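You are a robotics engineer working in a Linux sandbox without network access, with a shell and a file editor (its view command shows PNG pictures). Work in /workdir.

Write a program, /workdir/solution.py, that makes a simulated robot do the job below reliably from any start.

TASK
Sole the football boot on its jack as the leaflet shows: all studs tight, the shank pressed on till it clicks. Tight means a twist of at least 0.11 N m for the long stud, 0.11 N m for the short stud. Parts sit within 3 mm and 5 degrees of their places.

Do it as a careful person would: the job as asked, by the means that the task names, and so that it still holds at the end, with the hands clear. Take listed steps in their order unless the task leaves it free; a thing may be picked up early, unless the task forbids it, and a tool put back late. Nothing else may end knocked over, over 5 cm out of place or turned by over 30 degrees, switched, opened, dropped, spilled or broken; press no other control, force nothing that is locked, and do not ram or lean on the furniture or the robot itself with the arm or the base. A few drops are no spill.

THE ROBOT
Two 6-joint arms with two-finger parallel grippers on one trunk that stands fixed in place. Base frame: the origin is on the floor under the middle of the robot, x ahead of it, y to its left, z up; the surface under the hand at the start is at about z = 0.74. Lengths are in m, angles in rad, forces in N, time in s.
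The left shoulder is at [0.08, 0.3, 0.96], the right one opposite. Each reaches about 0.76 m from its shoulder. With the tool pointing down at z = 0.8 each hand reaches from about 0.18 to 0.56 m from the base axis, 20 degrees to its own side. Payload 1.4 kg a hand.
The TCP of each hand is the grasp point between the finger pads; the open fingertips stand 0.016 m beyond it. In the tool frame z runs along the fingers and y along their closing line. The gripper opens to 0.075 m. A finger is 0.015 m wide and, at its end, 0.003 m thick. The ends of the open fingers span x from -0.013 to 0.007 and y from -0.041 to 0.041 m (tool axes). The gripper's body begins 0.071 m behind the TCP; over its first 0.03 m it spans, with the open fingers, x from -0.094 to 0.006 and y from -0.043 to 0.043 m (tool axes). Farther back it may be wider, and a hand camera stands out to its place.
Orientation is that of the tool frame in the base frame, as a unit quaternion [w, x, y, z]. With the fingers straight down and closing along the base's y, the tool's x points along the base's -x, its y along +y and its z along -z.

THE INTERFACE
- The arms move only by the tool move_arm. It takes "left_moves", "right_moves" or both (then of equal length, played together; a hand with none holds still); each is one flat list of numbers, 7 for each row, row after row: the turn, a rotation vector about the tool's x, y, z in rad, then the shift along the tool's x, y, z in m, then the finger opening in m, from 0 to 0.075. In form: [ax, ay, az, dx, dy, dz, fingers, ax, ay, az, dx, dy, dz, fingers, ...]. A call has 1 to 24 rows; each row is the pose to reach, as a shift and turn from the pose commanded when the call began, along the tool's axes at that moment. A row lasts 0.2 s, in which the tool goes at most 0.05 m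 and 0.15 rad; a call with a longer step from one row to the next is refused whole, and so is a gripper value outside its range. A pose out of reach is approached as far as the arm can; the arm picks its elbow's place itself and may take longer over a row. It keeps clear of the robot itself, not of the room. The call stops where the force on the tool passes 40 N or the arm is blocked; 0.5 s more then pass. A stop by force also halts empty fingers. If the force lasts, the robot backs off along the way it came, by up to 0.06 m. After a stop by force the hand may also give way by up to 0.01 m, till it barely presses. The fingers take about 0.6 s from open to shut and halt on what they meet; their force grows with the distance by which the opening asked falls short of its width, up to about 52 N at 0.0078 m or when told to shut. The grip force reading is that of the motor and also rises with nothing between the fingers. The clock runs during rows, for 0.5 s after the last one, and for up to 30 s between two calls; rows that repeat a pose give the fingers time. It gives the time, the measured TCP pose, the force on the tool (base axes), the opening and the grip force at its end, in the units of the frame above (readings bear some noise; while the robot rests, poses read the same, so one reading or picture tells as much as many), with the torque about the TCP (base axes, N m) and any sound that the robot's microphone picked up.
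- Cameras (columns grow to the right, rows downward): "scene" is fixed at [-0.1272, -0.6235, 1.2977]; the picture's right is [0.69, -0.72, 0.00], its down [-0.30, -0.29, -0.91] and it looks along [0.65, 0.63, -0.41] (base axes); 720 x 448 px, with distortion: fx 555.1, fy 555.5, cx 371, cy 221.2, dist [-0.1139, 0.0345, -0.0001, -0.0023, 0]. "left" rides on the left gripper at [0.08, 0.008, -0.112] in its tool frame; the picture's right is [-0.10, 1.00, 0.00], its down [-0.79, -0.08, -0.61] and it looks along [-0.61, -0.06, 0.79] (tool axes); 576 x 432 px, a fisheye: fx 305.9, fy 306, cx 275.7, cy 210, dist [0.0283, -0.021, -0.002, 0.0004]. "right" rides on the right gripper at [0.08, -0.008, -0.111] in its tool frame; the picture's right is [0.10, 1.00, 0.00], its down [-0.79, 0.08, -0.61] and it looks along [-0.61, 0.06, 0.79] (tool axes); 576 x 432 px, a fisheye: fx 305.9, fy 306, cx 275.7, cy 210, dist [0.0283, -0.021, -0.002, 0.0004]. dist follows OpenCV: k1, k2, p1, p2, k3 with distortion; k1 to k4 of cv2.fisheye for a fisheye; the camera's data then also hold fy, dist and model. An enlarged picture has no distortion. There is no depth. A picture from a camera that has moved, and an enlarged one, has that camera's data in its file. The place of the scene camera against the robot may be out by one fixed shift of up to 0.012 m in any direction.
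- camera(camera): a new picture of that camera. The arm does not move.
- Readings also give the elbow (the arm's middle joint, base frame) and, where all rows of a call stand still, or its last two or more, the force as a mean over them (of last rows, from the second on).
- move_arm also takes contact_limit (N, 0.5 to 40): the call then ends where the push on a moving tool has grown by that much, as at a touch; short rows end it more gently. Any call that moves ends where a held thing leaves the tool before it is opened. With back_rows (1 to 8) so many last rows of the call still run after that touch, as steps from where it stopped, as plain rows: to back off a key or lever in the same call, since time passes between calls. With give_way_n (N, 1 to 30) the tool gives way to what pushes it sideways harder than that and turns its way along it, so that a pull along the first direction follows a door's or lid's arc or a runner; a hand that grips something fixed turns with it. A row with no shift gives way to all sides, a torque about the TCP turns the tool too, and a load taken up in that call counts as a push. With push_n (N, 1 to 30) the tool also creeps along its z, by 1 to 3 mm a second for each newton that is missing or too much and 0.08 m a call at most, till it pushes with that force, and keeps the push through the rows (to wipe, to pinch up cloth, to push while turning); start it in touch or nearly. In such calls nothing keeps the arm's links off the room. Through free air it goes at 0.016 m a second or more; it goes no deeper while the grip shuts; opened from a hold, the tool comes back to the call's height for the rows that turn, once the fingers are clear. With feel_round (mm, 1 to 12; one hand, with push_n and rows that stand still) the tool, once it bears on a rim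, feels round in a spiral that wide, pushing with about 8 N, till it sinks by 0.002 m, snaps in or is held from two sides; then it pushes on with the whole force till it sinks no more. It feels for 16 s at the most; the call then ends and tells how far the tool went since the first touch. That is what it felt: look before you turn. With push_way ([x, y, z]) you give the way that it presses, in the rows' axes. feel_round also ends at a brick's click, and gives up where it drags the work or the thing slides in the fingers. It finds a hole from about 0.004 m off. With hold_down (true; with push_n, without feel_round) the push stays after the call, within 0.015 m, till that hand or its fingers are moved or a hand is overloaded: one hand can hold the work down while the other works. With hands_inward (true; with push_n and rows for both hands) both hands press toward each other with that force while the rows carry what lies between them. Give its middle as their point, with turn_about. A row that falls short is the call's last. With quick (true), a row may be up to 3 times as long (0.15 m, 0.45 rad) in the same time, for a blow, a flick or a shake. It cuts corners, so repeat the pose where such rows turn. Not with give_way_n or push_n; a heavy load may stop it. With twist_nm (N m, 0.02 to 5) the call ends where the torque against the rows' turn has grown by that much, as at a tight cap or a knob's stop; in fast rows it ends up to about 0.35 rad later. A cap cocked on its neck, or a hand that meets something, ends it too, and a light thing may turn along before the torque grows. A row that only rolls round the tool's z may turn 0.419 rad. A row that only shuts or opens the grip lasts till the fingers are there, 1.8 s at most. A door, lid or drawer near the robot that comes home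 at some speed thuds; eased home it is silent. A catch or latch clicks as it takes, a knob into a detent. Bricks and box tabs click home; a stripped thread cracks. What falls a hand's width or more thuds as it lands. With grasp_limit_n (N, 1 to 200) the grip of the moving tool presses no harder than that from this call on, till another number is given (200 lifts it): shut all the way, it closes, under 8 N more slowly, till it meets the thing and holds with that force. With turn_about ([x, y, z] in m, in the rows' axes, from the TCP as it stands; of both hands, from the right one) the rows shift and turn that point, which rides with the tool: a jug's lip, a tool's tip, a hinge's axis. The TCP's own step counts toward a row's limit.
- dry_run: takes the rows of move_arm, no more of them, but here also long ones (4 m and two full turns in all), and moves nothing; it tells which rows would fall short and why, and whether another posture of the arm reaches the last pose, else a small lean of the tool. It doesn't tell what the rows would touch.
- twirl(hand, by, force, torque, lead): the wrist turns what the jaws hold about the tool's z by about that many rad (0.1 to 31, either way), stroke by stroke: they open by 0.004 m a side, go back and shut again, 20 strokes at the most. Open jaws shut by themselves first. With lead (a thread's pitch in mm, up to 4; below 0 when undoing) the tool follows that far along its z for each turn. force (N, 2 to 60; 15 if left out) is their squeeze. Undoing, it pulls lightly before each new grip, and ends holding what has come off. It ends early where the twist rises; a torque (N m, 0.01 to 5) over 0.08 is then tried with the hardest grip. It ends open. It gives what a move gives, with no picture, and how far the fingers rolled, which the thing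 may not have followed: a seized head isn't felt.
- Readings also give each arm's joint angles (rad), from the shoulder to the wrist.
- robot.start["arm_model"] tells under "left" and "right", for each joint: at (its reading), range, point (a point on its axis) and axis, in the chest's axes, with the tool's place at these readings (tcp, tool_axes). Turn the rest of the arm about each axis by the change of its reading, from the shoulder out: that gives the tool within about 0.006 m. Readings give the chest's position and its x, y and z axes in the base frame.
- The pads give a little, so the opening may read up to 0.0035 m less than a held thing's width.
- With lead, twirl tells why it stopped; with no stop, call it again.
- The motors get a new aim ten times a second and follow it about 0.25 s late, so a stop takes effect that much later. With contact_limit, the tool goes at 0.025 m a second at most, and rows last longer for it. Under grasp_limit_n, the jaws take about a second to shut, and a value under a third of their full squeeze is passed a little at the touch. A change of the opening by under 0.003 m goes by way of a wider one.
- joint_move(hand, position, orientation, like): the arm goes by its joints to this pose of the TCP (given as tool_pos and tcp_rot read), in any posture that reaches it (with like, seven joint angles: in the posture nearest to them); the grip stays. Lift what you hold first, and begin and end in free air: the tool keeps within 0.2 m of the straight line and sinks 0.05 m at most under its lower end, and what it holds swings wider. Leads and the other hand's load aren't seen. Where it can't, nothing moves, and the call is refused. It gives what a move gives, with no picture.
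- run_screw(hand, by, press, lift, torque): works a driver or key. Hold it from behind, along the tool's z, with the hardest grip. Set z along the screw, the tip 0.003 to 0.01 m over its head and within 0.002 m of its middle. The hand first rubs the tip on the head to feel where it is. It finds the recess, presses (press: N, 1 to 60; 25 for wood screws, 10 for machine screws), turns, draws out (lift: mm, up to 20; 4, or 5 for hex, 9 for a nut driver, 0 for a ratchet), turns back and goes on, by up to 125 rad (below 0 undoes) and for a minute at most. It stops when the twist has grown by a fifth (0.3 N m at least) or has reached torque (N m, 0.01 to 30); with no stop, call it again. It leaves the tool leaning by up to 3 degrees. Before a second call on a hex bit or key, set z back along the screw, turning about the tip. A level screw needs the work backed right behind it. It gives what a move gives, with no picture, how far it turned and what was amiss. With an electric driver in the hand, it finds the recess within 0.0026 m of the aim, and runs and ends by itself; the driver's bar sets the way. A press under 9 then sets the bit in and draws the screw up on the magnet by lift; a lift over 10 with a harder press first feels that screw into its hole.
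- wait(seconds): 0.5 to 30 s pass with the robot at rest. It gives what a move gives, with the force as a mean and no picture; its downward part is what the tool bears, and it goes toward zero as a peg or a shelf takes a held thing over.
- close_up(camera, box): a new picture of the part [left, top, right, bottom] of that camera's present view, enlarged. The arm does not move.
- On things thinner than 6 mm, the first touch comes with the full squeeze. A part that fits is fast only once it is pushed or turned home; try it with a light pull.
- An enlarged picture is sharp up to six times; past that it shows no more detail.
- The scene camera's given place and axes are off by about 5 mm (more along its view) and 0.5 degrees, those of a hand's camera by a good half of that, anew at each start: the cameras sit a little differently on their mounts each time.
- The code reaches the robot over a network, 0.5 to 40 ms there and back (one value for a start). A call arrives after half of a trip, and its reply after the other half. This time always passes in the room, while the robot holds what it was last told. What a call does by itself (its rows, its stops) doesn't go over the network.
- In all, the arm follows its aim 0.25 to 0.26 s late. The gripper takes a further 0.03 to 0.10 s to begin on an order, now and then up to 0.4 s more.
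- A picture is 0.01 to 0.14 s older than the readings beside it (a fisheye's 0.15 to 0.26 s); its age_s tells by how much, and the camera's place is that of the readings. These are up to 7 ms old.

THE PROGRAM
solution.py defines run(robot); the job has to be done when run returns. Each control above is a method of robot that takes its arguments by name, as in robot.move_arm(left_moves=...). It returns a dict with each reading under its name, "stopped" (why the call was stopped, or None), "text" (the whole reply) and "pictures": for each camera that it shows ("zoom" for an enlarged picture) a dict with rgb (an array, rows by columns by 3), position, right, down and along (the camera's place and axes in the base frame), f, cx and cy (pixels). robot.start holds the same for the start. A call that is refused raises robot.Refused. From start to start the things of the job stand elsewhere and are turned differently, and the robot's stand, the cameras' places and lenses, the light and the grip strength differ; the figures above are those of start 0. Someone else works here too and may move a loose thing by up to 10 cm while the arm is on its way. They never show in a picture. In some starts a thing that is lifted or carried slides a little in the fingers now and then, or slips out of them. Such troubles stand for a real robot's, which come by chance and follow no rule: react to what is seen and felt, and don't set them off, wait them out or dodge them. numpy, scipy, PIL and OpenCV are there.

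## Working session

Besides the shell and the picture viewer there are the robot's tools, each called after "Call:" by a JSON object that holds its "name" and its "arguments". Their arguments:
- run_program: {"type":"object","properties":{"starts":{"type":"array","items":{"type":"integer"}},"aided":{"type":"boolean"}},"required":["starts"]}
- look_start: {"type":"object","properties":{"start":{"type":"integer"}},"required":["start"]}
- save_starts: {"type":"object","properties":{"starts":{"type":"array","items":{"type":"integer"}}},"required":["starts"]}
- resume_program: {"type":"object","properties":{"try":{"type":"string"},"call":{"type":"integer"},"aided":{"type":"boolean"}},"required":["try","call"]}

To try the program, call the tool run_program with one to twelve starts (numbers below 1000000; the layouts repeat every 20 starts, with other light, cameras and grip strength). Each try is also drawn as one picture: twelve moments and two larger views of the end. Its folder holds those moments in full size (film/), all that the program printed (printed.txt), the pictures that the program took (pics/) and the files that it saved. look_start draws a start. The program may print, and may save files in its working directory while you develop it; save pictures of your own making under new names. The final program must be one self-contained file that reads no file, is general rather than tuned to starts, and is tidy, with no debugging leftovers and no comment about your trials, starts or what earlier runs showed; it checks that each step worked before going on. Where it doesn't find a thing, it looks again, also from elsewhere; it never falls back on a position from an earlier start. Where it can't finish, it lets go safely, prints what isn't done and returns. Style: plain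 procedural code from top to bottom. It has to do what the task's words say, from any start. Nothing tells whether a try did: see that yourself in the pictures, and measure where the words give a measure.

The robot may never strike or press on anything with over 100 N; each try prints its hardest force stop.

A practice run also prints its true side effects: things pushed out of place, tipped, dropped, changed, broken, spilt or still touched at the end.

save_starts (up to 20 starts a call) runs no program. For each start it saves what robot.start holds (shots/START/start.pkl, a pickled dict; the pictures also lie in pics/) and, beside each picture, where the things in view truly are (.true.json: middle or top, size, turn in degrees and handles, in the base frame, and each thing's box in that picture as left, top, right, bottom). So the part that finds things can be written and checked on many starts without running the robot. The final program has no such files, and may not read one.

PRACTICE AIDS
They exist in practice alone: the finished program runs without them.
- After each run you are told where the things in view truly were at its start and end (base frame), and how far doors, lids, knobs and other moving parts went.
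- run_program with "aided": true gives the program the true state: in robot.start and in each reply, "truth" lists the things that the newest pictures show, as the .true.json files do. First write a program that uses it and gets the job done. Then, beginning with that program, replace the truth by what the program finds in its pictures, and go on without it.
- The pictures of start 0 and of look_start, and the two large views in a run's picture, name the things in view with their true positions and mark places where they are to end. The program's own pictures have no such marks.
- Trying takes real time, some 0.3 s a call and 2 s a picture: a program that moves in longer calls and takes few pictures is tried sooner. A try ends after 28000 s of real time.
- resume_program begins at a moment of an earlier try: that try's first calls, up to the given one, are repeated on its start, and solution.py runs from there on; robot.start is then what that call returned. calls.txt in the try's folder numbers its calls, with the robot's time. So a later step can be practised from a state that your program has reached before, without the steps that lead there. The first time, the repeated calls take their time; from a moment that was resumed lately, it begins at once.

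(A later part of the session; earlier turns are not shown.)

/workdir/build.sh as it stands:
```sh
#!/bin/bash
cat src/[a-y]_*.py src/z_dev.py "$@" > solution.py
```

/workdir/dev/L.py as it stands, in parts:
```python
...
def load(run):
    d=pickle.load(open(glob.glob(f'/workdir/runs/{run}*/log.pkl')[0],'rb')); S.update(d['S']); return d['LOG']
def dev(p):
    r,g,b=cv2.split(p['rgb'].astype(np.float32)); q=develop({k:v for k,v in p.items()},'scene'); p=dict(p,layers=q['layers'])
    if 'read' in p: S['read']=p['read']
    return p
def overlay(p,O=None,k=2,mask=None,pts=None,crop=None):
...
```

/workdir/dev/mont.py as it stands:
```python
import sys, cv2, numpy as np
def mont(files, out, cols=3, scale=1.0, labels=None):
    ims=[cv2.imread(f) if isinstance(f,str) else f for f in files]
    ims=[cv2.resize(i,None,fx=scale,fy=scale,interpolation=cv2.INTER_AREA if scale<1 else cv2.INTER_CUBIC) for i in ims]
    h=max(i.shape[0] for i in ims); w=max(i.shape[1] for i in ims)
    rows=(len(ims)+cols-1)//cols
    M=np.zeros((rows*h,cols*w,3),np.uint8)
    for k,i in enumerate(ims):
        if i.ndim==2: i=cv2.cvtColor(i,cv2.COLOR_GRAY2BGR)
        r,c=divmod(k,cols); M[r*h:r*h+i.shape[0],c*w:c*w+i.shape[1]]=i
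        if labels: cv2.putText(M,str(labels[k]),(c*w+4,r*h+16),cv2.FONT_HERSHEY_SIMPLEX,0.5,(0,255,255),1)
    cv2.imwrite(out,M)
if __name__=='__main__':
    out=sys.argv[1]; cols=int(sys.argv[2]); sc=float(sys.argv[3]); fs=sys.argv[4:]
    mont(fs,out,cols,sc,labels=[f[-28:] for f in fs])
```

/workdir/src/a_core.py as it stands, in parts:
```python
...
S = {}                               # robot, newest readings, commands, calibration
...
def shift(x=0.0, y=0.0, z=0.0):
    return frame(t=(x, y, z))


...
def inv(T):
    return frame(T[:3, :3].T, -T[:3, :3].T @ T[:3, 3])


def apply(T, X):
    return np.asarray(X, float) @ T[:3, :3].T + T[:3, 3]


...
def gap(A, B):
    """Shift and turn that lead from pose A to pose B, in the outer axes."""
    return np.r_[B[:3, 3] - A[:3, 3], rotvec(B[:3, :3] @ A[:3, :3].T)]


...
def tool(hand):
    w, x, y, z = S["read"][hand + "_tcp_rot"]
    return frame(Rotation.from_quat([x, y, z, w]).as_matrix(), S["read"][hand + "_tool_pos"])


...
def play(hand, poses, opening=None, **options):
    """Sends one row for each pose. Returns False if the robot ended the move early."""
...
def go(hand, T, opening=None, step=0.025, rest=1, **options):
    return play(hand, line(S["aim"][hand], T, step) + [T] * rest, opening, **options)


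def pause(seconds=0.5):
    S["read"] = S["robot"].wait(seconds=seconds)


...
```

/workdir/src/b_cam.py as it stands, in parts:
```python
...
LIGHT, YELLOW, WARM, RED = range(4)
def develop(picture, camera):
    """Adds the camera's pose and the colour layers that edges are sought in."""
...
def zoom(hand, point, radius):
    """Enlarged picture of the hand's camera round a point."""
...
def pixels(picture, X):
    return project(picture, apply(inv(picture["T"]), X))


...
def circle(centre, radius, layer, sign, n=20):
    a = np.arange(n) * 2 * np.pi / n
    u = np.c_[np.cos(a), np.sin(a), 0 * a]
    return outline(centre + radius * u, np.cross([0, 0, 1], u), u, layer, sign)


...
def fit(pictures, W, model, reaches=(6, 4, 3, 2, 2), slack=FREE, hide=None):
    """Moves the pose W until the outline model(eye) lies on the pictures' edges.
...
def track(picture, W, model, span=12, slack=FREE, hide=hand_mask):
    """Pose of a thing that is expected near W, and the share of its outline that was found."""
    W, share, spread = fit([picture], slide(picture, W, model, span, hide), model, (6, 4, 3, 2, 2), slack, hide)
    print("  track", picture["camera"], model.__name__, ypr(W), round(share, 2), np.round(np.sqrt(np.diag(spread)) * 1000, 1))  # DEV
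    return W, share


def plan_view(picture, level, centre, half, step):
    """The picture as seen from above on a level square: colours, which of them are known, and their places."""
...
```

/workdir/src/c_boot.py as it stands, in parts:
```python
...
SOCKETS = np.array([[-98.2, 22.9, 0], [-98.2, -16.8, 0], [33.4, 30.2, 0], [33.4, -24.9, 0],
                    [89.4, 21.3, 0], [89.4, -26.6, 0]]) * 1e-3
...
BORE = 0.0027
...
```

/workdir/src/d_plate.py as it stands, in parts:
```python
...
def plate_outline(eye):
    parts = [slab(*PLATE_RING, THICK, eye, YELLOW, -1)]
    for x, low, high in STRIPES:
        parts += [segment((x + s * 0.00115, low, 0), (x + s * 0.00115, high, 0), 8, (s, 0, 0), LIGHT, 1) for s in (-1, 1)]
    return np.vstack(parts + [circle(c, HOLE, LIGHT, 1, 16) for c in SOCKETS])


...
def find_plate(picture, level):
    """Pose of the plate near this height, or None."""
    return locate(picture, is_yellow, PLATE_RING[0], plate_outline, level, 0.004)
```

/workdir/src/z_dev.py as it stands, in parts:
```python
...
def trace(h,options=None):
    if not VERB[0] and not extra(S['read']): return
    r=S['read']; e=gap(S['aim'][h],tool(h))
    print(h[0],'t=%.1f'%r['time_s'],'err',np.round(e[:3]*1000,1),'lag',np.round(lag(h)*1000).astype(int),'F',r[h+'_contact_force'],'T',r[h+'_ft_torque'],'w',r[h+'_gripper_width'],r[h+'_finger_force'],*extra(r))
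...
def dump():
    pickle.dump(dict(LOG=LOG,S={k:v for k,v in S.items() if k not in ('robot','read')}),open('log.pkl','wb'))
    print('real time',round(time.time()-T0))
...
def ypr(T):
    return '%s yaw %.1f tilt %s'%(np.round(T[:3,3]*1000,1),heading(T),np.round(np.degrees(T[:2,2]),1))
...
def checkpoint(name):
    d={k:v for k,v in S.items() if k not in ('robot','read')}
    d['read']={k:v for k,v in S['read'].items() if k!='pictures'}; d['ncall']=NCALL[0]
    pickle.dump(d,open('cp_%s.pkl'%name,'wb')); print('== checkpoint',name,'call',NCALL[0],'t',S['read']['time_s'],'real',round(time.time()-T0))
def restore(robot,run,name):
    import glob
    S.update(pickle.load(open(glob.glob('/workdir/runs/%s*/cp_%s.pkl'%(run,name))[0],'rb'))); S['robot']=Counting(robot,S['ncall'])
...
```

View /workdir/dev/m1.png

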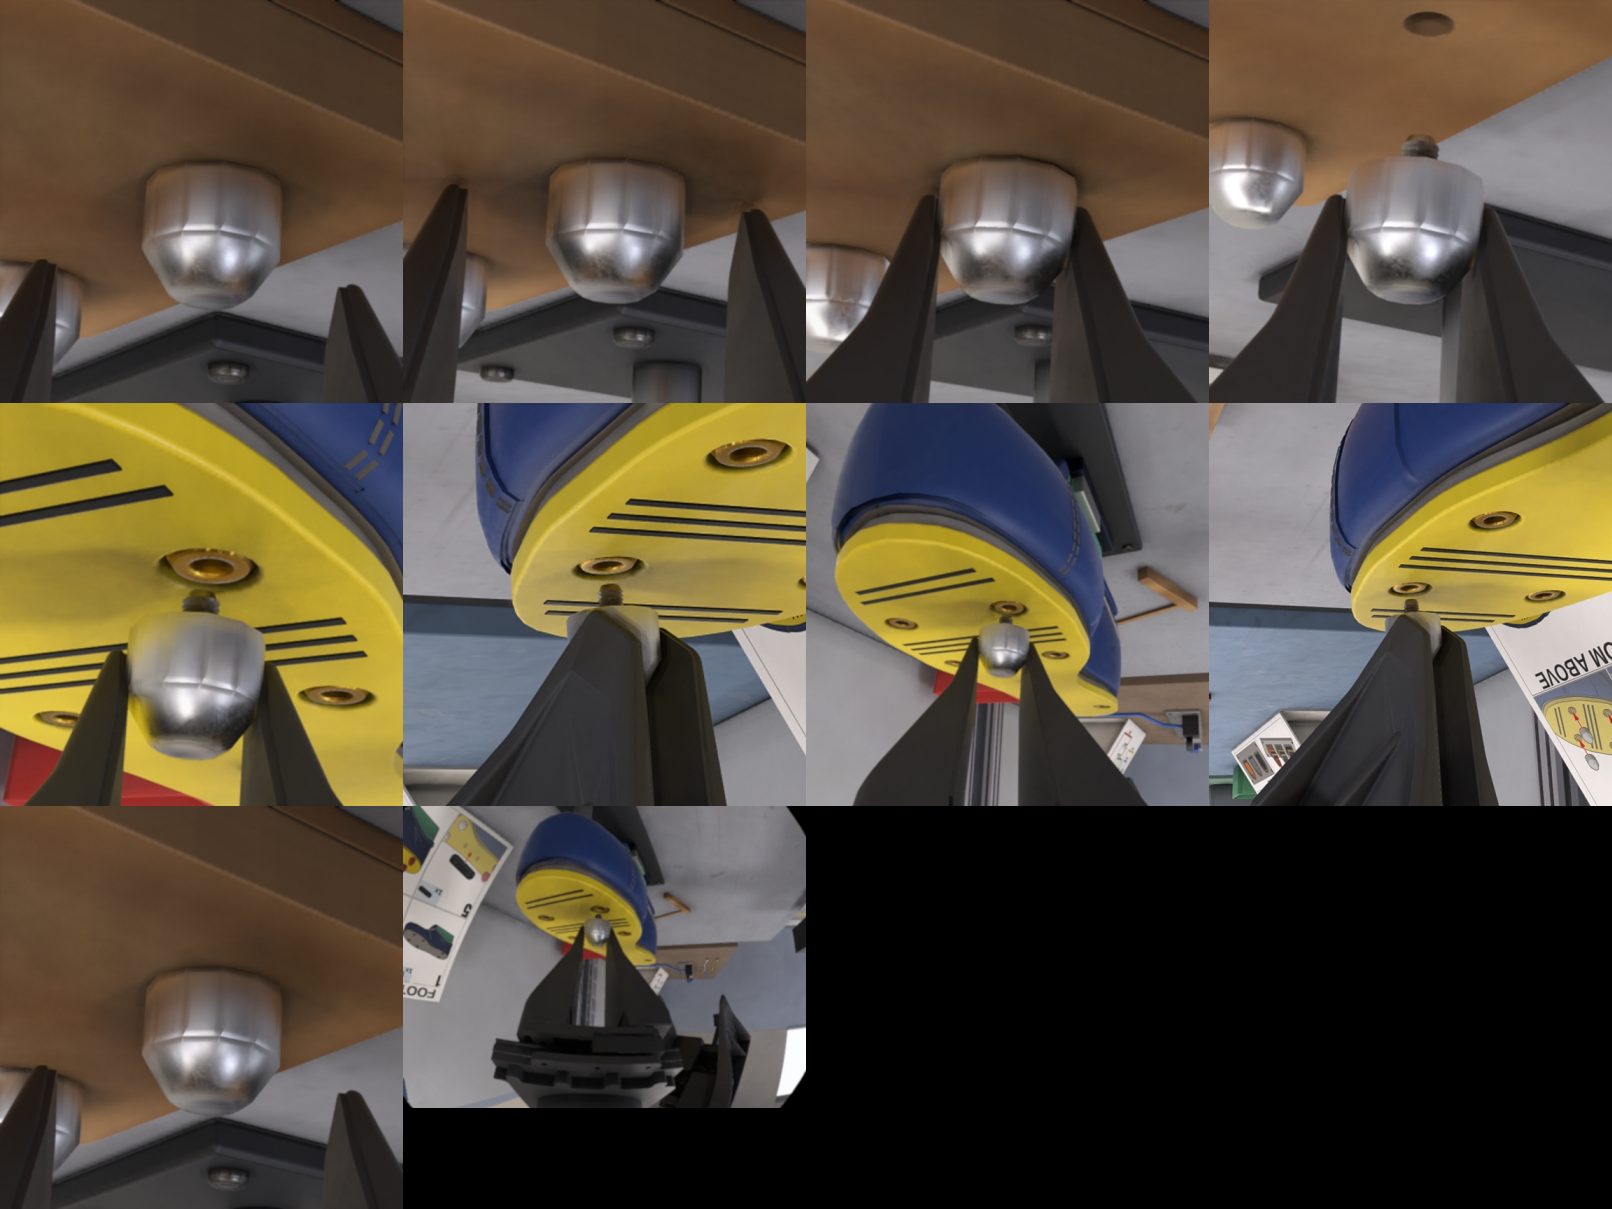

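```bash
cd /workdir; cat > dev/e12.py <<'E'
def soled_outline(eye):
    return np.vstack([plate_outline(eye)]+[circle(c,BORE,LIGHT,1,16) for c in SOCKETS])
def both(h,k=5):
    zoom(h,apply(S['W'],SOCKETS[k])+[0,0,.008],.025); zoom('left',apply(S['WL'],SOCKETS[k])+[0,0,.008],.025)
def run(robot):
    restore(robot,'017','hover'); h='right'
    go(h,shift(z=-.003)@S['aim'][h]); both(h)
    down=tool(h)[:3,:3].T@-S['W'][:3,2]
    a=tool(h)
    play(h,[S['aim'][h]]*3,push_n=4,feel_round=4,push_way=[float(v) for v in down])
    print(S['read']['text']); print(gap(a,tool(h))*1000)
    both(h)
    pause(); trace(h)
    checkpoint('felt')
    S['aim'][h]=tool(h)
    play(h,[S['aim'][h]]*3); print(gap(a,tool(h))*1000)
    both(h)
    dump()
E
./build.sh dev/e12.py
```

```text
(no output)
```

Call:
{"name": "resume_program", "arguments": {"try": "017_start0", "call": 113}}

```text
start 0: the program ran to its end; ended at 118 s after 10 calls; force stops 0; side effects: fb stud2 is still touched; picture: runs/018_start0/film.png
truly, at the start (base frame, m): sole plate middle [0.556, 0.372, 0.761], turned 24.0 degrees; long stud middle [0.414, -0.147, 0.76], turned -93.0 degrees; long stud middle [0.461, -0.2, 0.76], turned -93.0 degrees; short stud middle [0.417, -0.097, 0.758], turned -93.0 degrees; short stud middle [0.411, -0.197, 0.758], turned -93.0 degrees; short stud middle [0.467, -0.1, 0.758], turned -93.0 degrees; short stud middle [0.464, -0.15, 0.758], turned -93.0 degrees; shank middle [0.595, -0.109, 0.744], turned -58.0 degrees; stud holder middle [0.439, -0.149, 0.747], turned -93.0 degrees; plate rest middle [0.552, 0.373, 0.747], turned 24.0 degrees; football boot middle [0.538, 0.087, 0.833], turned -90.0 degrees; leaflet middle [0.788, -0.168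, 0.873], turned -91.0 degrees
truly, at the end (base frame, m): sole plate middle [0.533, 0.087, 0.91], turned -90.0 degrees; long stud middle [0.413, -0.149, 0.76], turned -93.0 degrees; long stud middle [0.461, -0.201, 0.76], turned -92.0 degrees; short stud middle [0.505, -0.003, 0.917], turned -64.0 degrees; short stud middle [0.411, -0.199, 0.758], turned -92.0 degrees; short stud middle [0.466, -0.101, 0.758], turned -93.0 degrees; short stud middle [0.463, -0.151, 0.758], turned -93.0 degrees; shank middle [0.595, -0.109, 0.744], turned -58.0 degrees; football boot middle [0.536, 0.087, 0.834], turned -90.0 degrees; stud holder middle [0.438, -0.15, 0.747], turned -93.0 degrees; leaflet middle [0.788, -0.168, 0.873], turned -91.0 degrees; plate rest middle [0.552, 0.373, 0.747], turned 24.0 degrees
r t=98.3 err [0.3 0.7 4.9] lag [ 1  9 -1  3  5  2] F [0.0, 0.2, 0.3] T [0.04, -0.04, 0.04] w 0.0161 51.7
r t=115.7 err [-3.6 -3.  -0.6] lag [   9  115 -263  294   26   14] F [2.0, 1.9, 4.1] T [0.03, 0.04, 0.0] w 0.0161 51.6 the right tool went since the first touch: [-0.0057, -0.0004, -0.0012]
time_s: 115.7
left_tool_pos: [0.4551, 0.1216, 0.9761]
left_tcp_rot: [0.322, 0.502, 0.776, -0.206]
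left_contact_force: [-1.2, 0.5, -1.3]
left_mean force: [-1.36, 0.27, -0.38]
left_ft_torque: [0.02, -0.01, 0.01]
left_gripper_width: 0.075
left_finger_force: 0.1
left_joint angles: [0.272, 0.239, 0.0, 1.688, 0.646, 1.0, -0.703]
left_elbow: [0.1394, 0.2787, 1.214]
right_tool_pos: [0.5096, -0.0083, 0.9209]
right_tcp_rot: [0.345, -0.488, 0.784, 0.169]
right_contact_force: [2.0, 1.9, 4.1]
right_mean force: [0.39, -1.51, 5.43]
right_ft_torque: [0.03, 0.04, 0.0]
right_gripper_width: 0.0161
right_finger_force: 51.6
right_joint angles: [0.503, 0.567, 0.0, 1.478, 0.375, 1.218, -0.475]
right_elbow: [0.204, -0.2232, 1.1816]
right joints allow a turn about the tool's z of: [2.618, -1.571]
the right tool went since the first touch: [-0.0057, -0.0004, -0.0012]
chest position: [-0.0, -0.0, 0.96]
chest axes: [[1.0, 0.0, 0.0], [0.0, 1.0, 0.0], [0.0, 0.0, 1.0]]
[  -3.9          -3.7          -5.5          73.91384556 -118.16289671   14.04595197]
r t=116.7 err [-3.6 -3.  -0.6] lag [  10  117 -267  299   29   14] F [3.1, 2.3, 3.6] T [0.03, 0.05, -0.03] w 0.0161 52.3
== checkpoint felt call 120 t 116.7 real 106
r t=117.8 err [ 0.  -0.1  0. ] lag [0 0 0 0 0 0] F [2.6, 3.3, 4.0] T [0.03, 0.04, -0.03] w 0.0161 52.1
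[  -3.9          -3.8          -5.5          76.86262584 -119.41751315   15.24921828]
real time 113
```

```bash
cd /workdir; cat > dev/sh.py <<'E'
from L import *
L=load(sys.argv[1]); a=sys.argv[2] if len(sys.argv)>2 else ':'
ps=eval('L[%s]'%a); cols=int(sys.argv[3]) if len(sys.argv)>3 else 4; sc=float(sys.argv[4]) if len(sys.argv)>4 else .7
print(len(L))
mont([p['rgb'][:,:,::-1] for p in ps],'/workdir/dev/m1.png',cols,sc,labels=['%s %s %.1f'%(p['name'],p['camera'],p['read']['time_s']) for p in ps])
E
python dev/sh.py 018 : 3; cat runs/018*/printed.txt | cut -c1-400
```

```text
6
r t=98.3 err [0.3 0.7 4.9] lag [ 1  9 -1  3  5  2] F [0.0, 0.2, 0.3] T [0.04, -0.04, 0.04] w 0.0161 51.7
r t=115.7 err [-3.6 -3.  -0.6] lag [   9  115 -263  294   26   14] F [2.0, 1.9, 4.1] T [0.03, 0.04, 0.0] w 0.0161 51.6 the right tool went since the first touch: [-0.0057, -0.0004, -0.0012]
time_s: 115.7
left_tool_pos: [0.4551, 0.1216, 0.9761]
left_tcp_rot: [0.322, 0.502, 0.776, -0.206]
left_contact_force: [-1.2, 0.5, -1.3]
left_mean force: [-1.36, 0.27, -0.38]
left_ft_torque: [0.02, -0.01, 0.01]
left_gripper_width: 0.075
left_finger_force: 0.1
left_joint angles: [0.272, 0.239, 0.0, 1.688, 0.646, 1.0, -0.703]
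left_elbow: [0.1394, 0.2787, 1.214]
right_tool_pos: [0.5096, -0.0083, 0.9209]
right_tcp_rot: [0.345, -0.488, 0.784, 0.169]
right_contact_force: [2.0, 1.9, 4.1]
right_mean force: [0.39, -1.51, 5.43]
right_ft_torque: [0.03, 0.04, 0.0]
right_gripper_width: 0.0161
right_finger_force: 51.6
right_joint angles: [0.503, 0.567, 0.0, 1.478, 0.375, 1.218, -0.475]
right_elbow: [0.204, -0.2232, 1.1816]
right joints allow a turn about the tool's z of: [2.618, -1.571]
the right tool went since the first touch: [-0.0057, -0.0004, -0.0012]
chest position: [-0.0, -0.0, 0.96]
chest axes: [[1.0, 0.0, 0.0], [0.0, 1.0, 0.0], [0.0, 0.0, 1.0]]
[  -3.9          -3.7          -5.5          73.91384556 -118.16289671   14.04595197]
r t=116.7 err [-3.6 -3.  -0.6] lag [  10  117 -267  299   29   14] F [3.1, 2.3, 3.6] T [0.03, 0.05, -0.03] w 0.0161 52.3
== checkpoint felt call 120 t 116.7 real 106
r t=117.8 err [ 0.  -0.1  0. ] lag [0 0 0 0 0 0] F [2.6, 3.3, 4.0] T [0.03, 0.04, -0.03] w 0.0161 52.1
[  -3.9          -3.8          -5.5          76.86262584 -119.41751315   15.24921828]
real time 113
```

View /workdir/dev/m1.png

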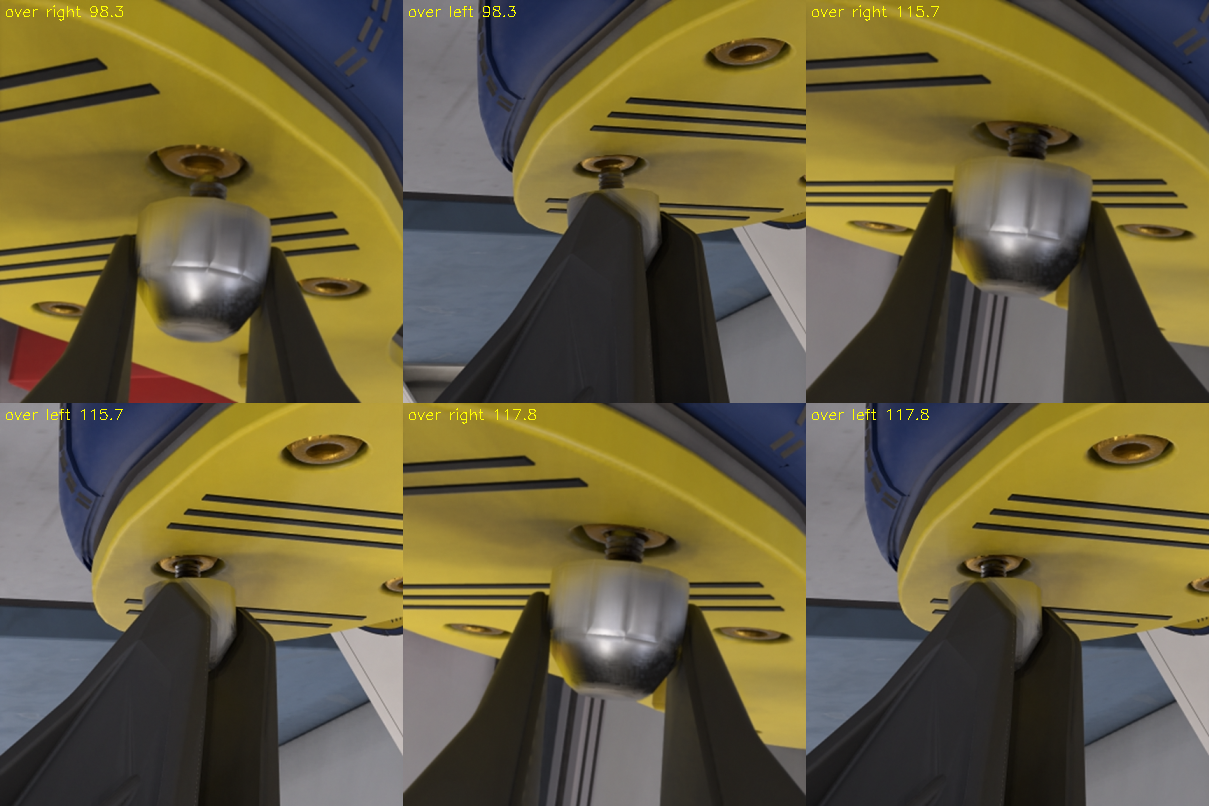

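```bash
cd /workdir; cat > dev/h2.py <<'E'
from L import *
L=load('017')
ims=[]
for i in (-4,-3):
    p=dev(L[i]); W=S['W'] if p['camera']=='right' else S['WL']
    c=pixels(p,apply(W,SOCKETS[5]+[0,0,.005]))
    ims.append(overlay(p,None,k=4,crop=(c,100)))
L=load('018')
for i in (0,1,2,3):
    p=dev(L[i]); W=S['W'] if p['camera']=='right' else S['WL']
    c=pixels(p,apply(W,SOCKETS[5]+[0,0,.005]))
    ims.append(overlay(p,None,k=4,crop=(c,100)))
mont(ims,'/workdir/dev/m1.png',3,.65)
E
python dev/h2.py
```

```text
(no output)
```

View /workdir/dev/m1.png

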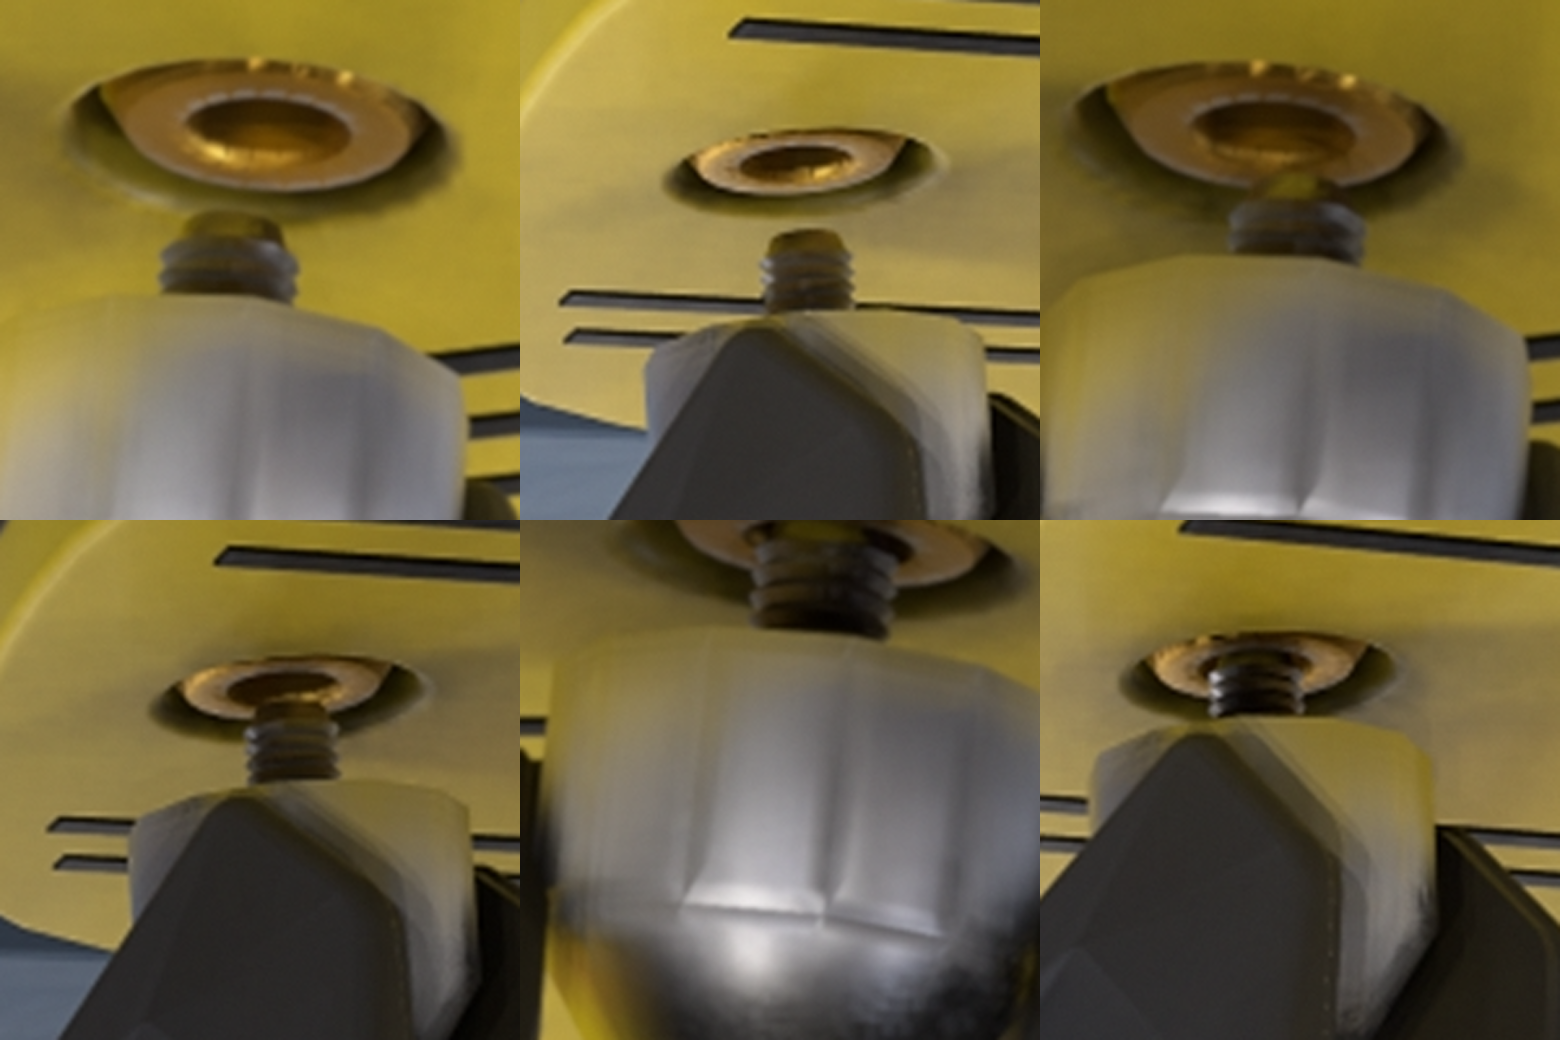

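```bash
cd /workdir; cat > dev/h3.py <<'E'
from L import *
import builtins
groups={}
for run in ('014','015','017'):
    L=load(run)
    for p in L:
        key=(run,p['camera'],p['read']['time_s'])
        if run=='015' and p['name']=='onboot': groups.setdefault(key,[]).append((p,S['Wb'] if p['camera']=='right' else S['WbL'],1))
        if run=='017' and p['name']=='over': groups.setdefault(key,[]).append((p,S['W'] if p['camera']=='right' else S['WL'],1))
    if run=='014': print([(p['name'],p['camera'],round(p['f']),p['read']['time_s']) for p in L])
for k,v in groups.items(): print(k,len(v))
L=load('015'); ims=[]
for p in L:
    if p['name']=='onboot' and p['f']<400:
        p=dev(p); W,_=track(p,S['Wb'] if p['camera']=='right' else S['WbL'],plate_outline); Wc=W
    elif p['name']=='onboot' and p['camera']=='right':
        p=dev(p); W,sh,_=fit([p],Wc,plate_outline)
        rgb,known,X=plan_view(dict(p,T=inv(W)@p['T']),0,(0.07,0),.075,.0002); im=rgb[:,:,::-1].copy()
        O=plate_outline(np.array([0,0,1.]))
        for x in O[:,:2]: cv2.circle(im,tuple(((x-[.07-.075,-.075])/.0002).round().astype(int)),1,(255,0,255),-1)
        ims.append(im)
mont([ims[2],ims[5]],'/workdir/dev/m1.png',2,1)
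E
python dev/h3.py
```

```text
Traceback (most recent call last):
  File "/workdir/dev/h3.py", line 5, in <module>
    L=load(run)
  File "/workdir/dev/L.py", line 5, in load
    d=pickle.load(open(glob.glob(f'/workdir/runs/{run}*/log.pkl')[0],'rb')); S.update(d['S']); return d['LOG']
                       ~~~~~~~~~~~~~~~~~~~~~~~~~~~~~~~~~~~~~~~~~~^^^
IndexError: list index out of range
```

View /workdir/dev/m1.png

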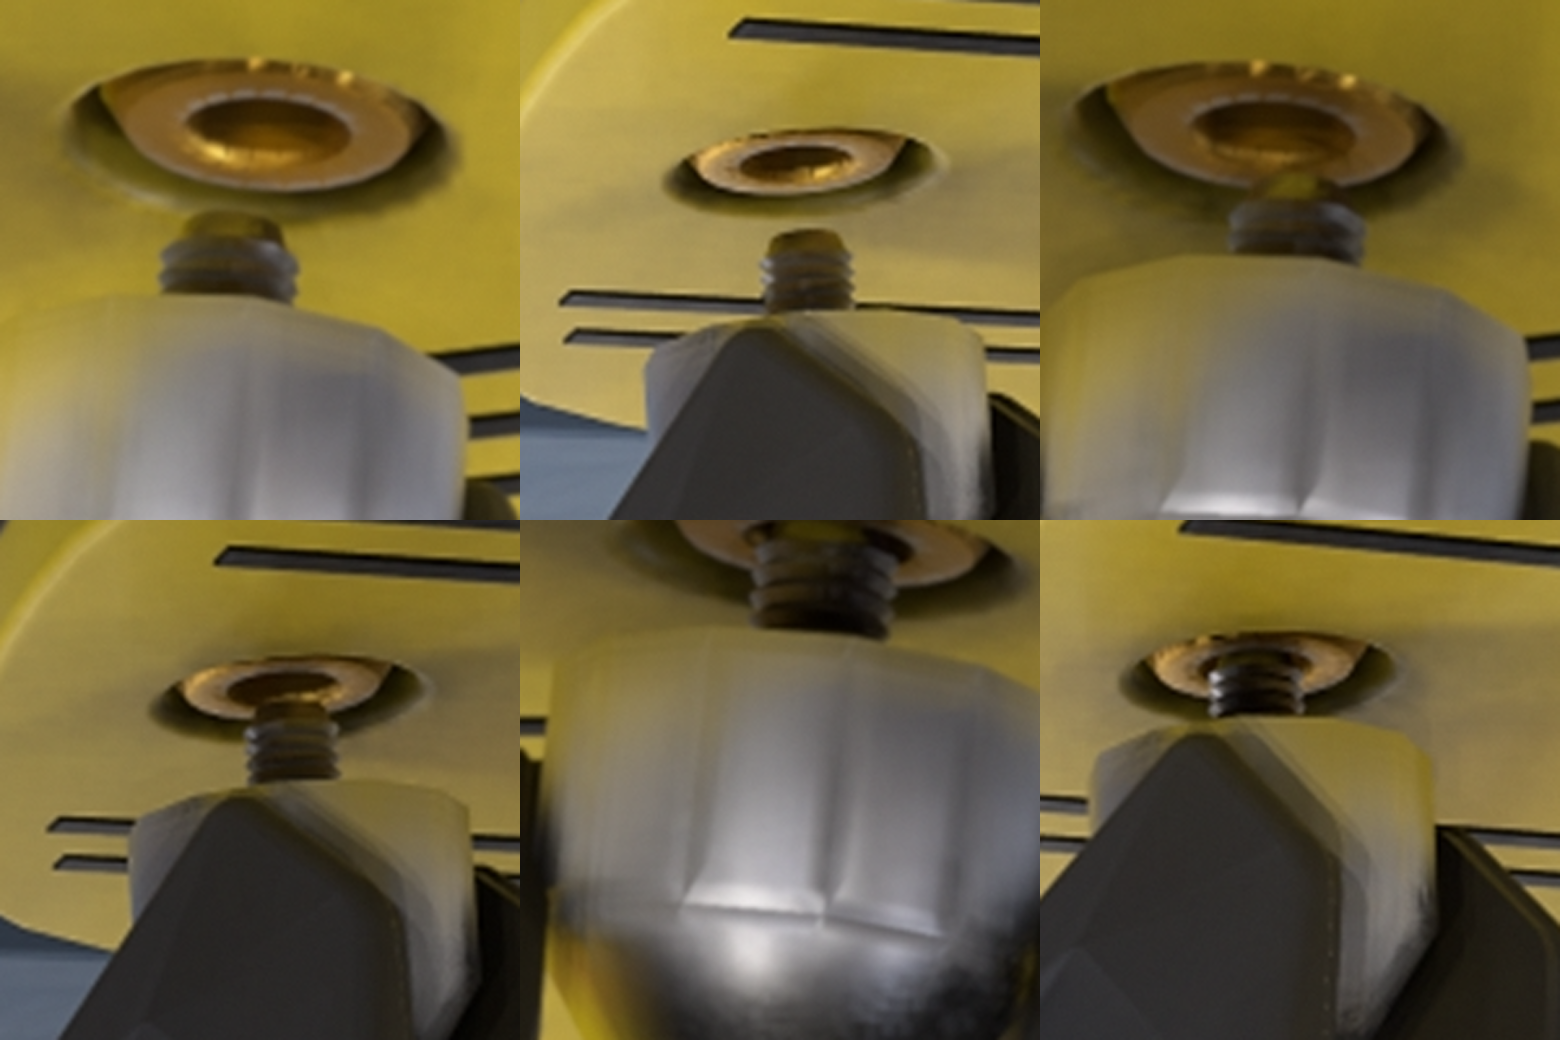

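```bash
cd /workdir; ls runs/014_start0 runs/014_start0/pics | head -80; sed -i "s/for run in ('014','015','017')/for run in ('015','017')/" dev/h3.py; python dev/h3.py
```

```text
runs/014_start0:
calls.txt
cp_plateheld.pkl
film
film.png
pics
printed.txt
solution.py

runs/014_start0/pics:
000_left.json
000_left.png
000_right.json
000_right.png
000_scene.json
000_scene.png
002_left.json
002_left.png
003_right.json
003_right.png
007_right.json
007_right.png
008_zoom.json
008_zoom.png
010_left.json
010_left.png
011_zoom.json
011_zoom.png
013_left.json
013_left.png
014_zoom.json
014_zoom.png
017_left.json
017_left.png
018_zoom.json
018_zoom.png
020_left.json
020_left.png
021_left.json
021_left.png
024_left.json
024_left.png
026_left.json
026_left.png
027_left.json
027_left.png
029_left.json
029_left.png
032_left.json
032_left.png
034_left.json
034_left.png
035_zoom.json
035_zoom.png
039_left.json
039_left.png
043_right.json
043_right.png
('015', 'left', 56.4) 4
('015', 'left', 58.7) 4
('015', 'left', 60.7) 4
('015', 'right', 65.3) 4
('015', 'right', 67.5) 4
('017', 'right', 92.1) 1
('017', 'right', 94.6) 1
('017', 'right', 97.2) 3
('017', 'left', 97.2) 2
  track left plate_outline [540.4  89.2 908.3] yaw -88.8 tilt [-0.2 -0.9] 0.93 [0.3 0.2 0.3 3.6 2.  1.8]
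  track left plate_outline [540.4  85.5 910.2] yaw -88.8 tilt [-0.9 -0.9] 0.99 [0.2 0.2 0.2 2.5 1.9 2.6]
  track left plate_outline [540.3  86.1 913.3] yaw -88.7 tilt [-1.6 -0.9] 0.95 [0.1 0.2 0.1 2.4 1.4 2.3]
  track right plate_outline [539.   84.1 897.9] yaw -88.4 tilt [0.4 2.2] 0.93 [0.3 0.1 0.2 3.6 1.5 1.5]
  track right plate_outline [539.5  80.3 897.6] yaw -88.5 tilt [0.5 3. ] 0.95 [0.2 0.3 0.2 2.9 1.5 2. ]
```

View /workdir/dev/m1.png

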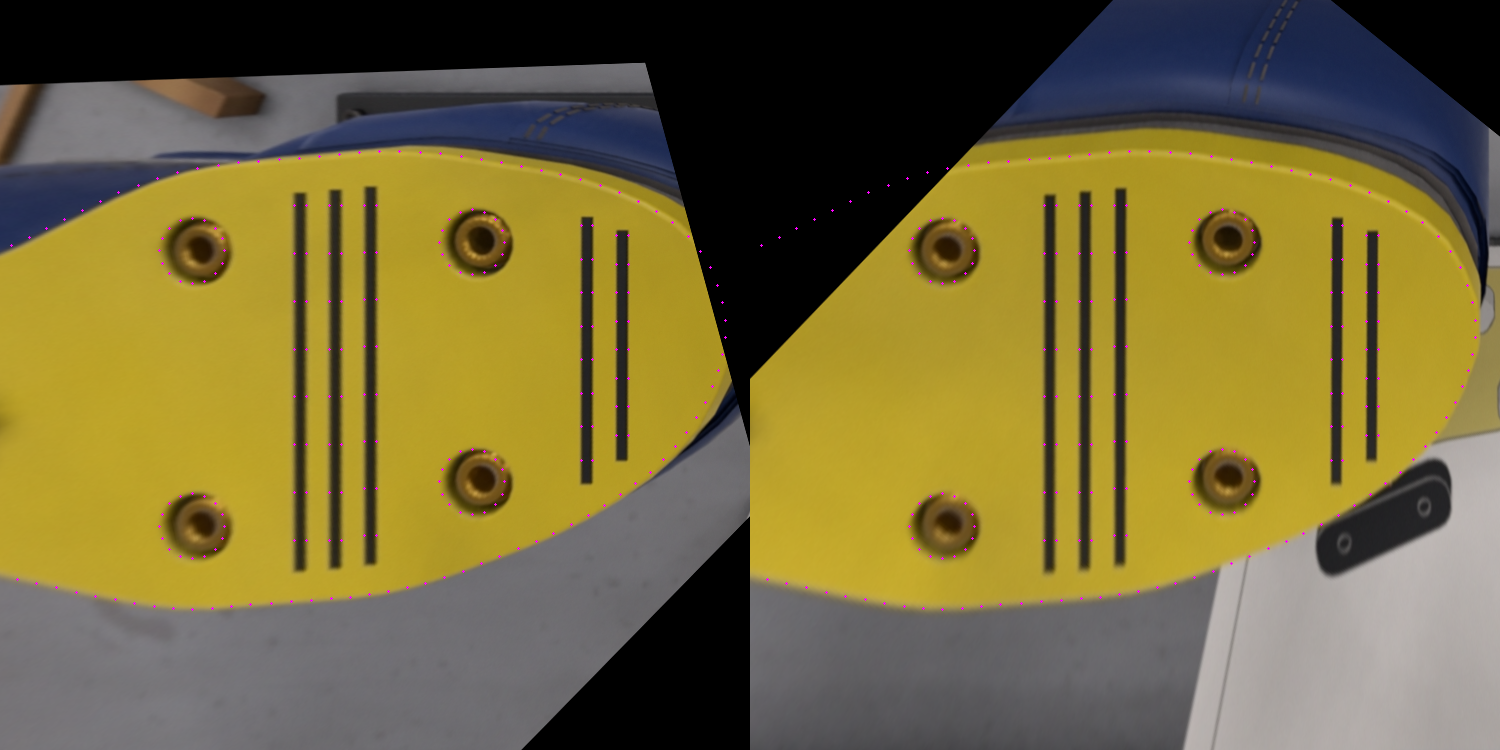

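```bash
cd /workdir; cat > dev/h4.py <<'E'
from L import *
import json,io,contextlib
groups={}
for run in ('015','017'):
    L=load(run)
    for p in L:
        key=(run,p['camera'],p['read']['time_s'])
        if run=='015' and p['name']=='onboot': groups.setdefault(key,[S['Wb'] if p['camera']=='right' else S['WbL'],1,[]])[2].append(dev(p))
        if run=='015' and p['name']=='plate' and p['camera']=='left' and p['read']['time_s'] in (14.1,16.4,20.9): groups.setdefault(key,[None,0,[]])[2].append(dev(p))
        if run=='017' and p['name']=='over' and p['read']['time_s']>97: groups.setdefault(key,[S['W'] if p['camera']=='right' else S['WL'],1,[]])[2].append(dev(p))
# run 014 pictures from files
for a,b in (('010_left','011_zoom'),('013_left','014_zoom'),('017_left','018_zoom')):
    ps=[]
    for n in (a,b):
        j=json.load(open(f'/workdir/runs/014_start0/pics/{n}.json')); 
        j['rgb']=cv2.imread(f'/workdir/runs/014_start0/pics/{n}.png')[:,:,::-1].copy()
        S['read']={'left_gripper_width':.075}
        ps.append(develop(j,'left'))
    groups[('014',a)]=[None,0,ps]
for k,g in groups.items():
    if g[0] is None:
        with contextlib.redirect_stdout(io.StringIO()): g[0]=find_plate(g[2][0],.759)
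    else: g[0],_=track(g[2][0] if g[2][0]['f']<700 else g[2][1],g[0],plate_outline)
    print(k,ypr(g[0]),len(g[2]))
pickle.dump(groups,open('/tmp/groups.pkl','wb'))
E
python dev/h4.py
```

```text
('015', 'left', 14.1) [557.6 379.2 759.2] yaw 24.8 tilt [-0.2 -2.1] 1
('015', 'left', 16.4) [558.  372.4 761.3] yaw 25.3 tilt [-0.7 -1.6] 1
('015', 'left', 20.9) [557.2 371.5 761.8] yaw 25.3 tilt [-0.6 -1.7] 1
  track left plate_outline [540.4  89.2 908.3] yaw -88.8 tilt [-0.2 -0.9] 0.93 [0.3 0.2 0.3 3.6 2.  1.8]
('015', 'left', 56.4) [540.4  89.2 908.3] yaw -88.8 tilt [-0.2 -0.9] 4
  track left plate_outline [540.4  85.5 910.2] yaw -88.8 tilt [-0.9 -0.9] 0.99 [0.2 0.2 0.2 2.5 1.9 2.6]
('015', 'left', 58.7) [540.4  85.5 910.2] yaw -88.8 tilt [-0.9 -0.9] 4
  track left plate_outline [540.3  86.1 913.3] yaw -88.7 tilt [-1.6 -0.9] 0.95 [0.1 0.2 0.1 2.4 1.4 2.3]
('015', 'left', 60.7) [540.3  86.1 913.3] yaw -88.7 tilt [-1.6 -0.9] 4
  track right plate_outline [539.   84.1 897.9] yaw -88.4 tilt [0.4 2.2] 0.93 [0.3 0.1 0.2 3.6 1.5 1.5]
('015', 'right', 65.3) [539.   84.1 897.9] yaw -88.4 tilt [0.4 2.2] 4
  track right plate_outline [539.5  80.3 897.6] yaw -88.5 tilt [0.5 3. ] 0.95 [0.2 0.3 0.2 2.9 1.5 2. ]
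('015', 'right', 67.5) [539.5  80.3 897.6] yaw -88.5 tilt [0.5 3. ] 4
  track right plate_outline [537.9  84.9 896.6] yaw -88.6 tilt [0.6 2.5] 0.85 [0.4 0.2 0.1 2.7 1.4 2.3]
('017', 'right', 97.2) [537.9  84.9 896.6] yaw -88.6 tilt [0.6 2.5] 3
  track left plate_outline [539.1  85.9 909. ] yaw -88.8 tilt [-0.6 -0.7] 0.89 [1.1 0.6 0.5 2.3 2.2 3.1]
('017', 'left', 97.2) [539.1  85.9 909. ] yaw -88.8 tilt [-0.6 -0.7] 2
('014', '010_left') [558.2 378.7 759.1] yaw 24.9 tilt [-0.4 -2. ] 2
('014', '013_left') [556.8 375.3 758.6] yaw 24.8 tilt [ 0.  -1.8] 2
('014', '017_left') [558.2 376.2 761. ] yaw 24.2 tilt [-0.7 -1.8] 2
```

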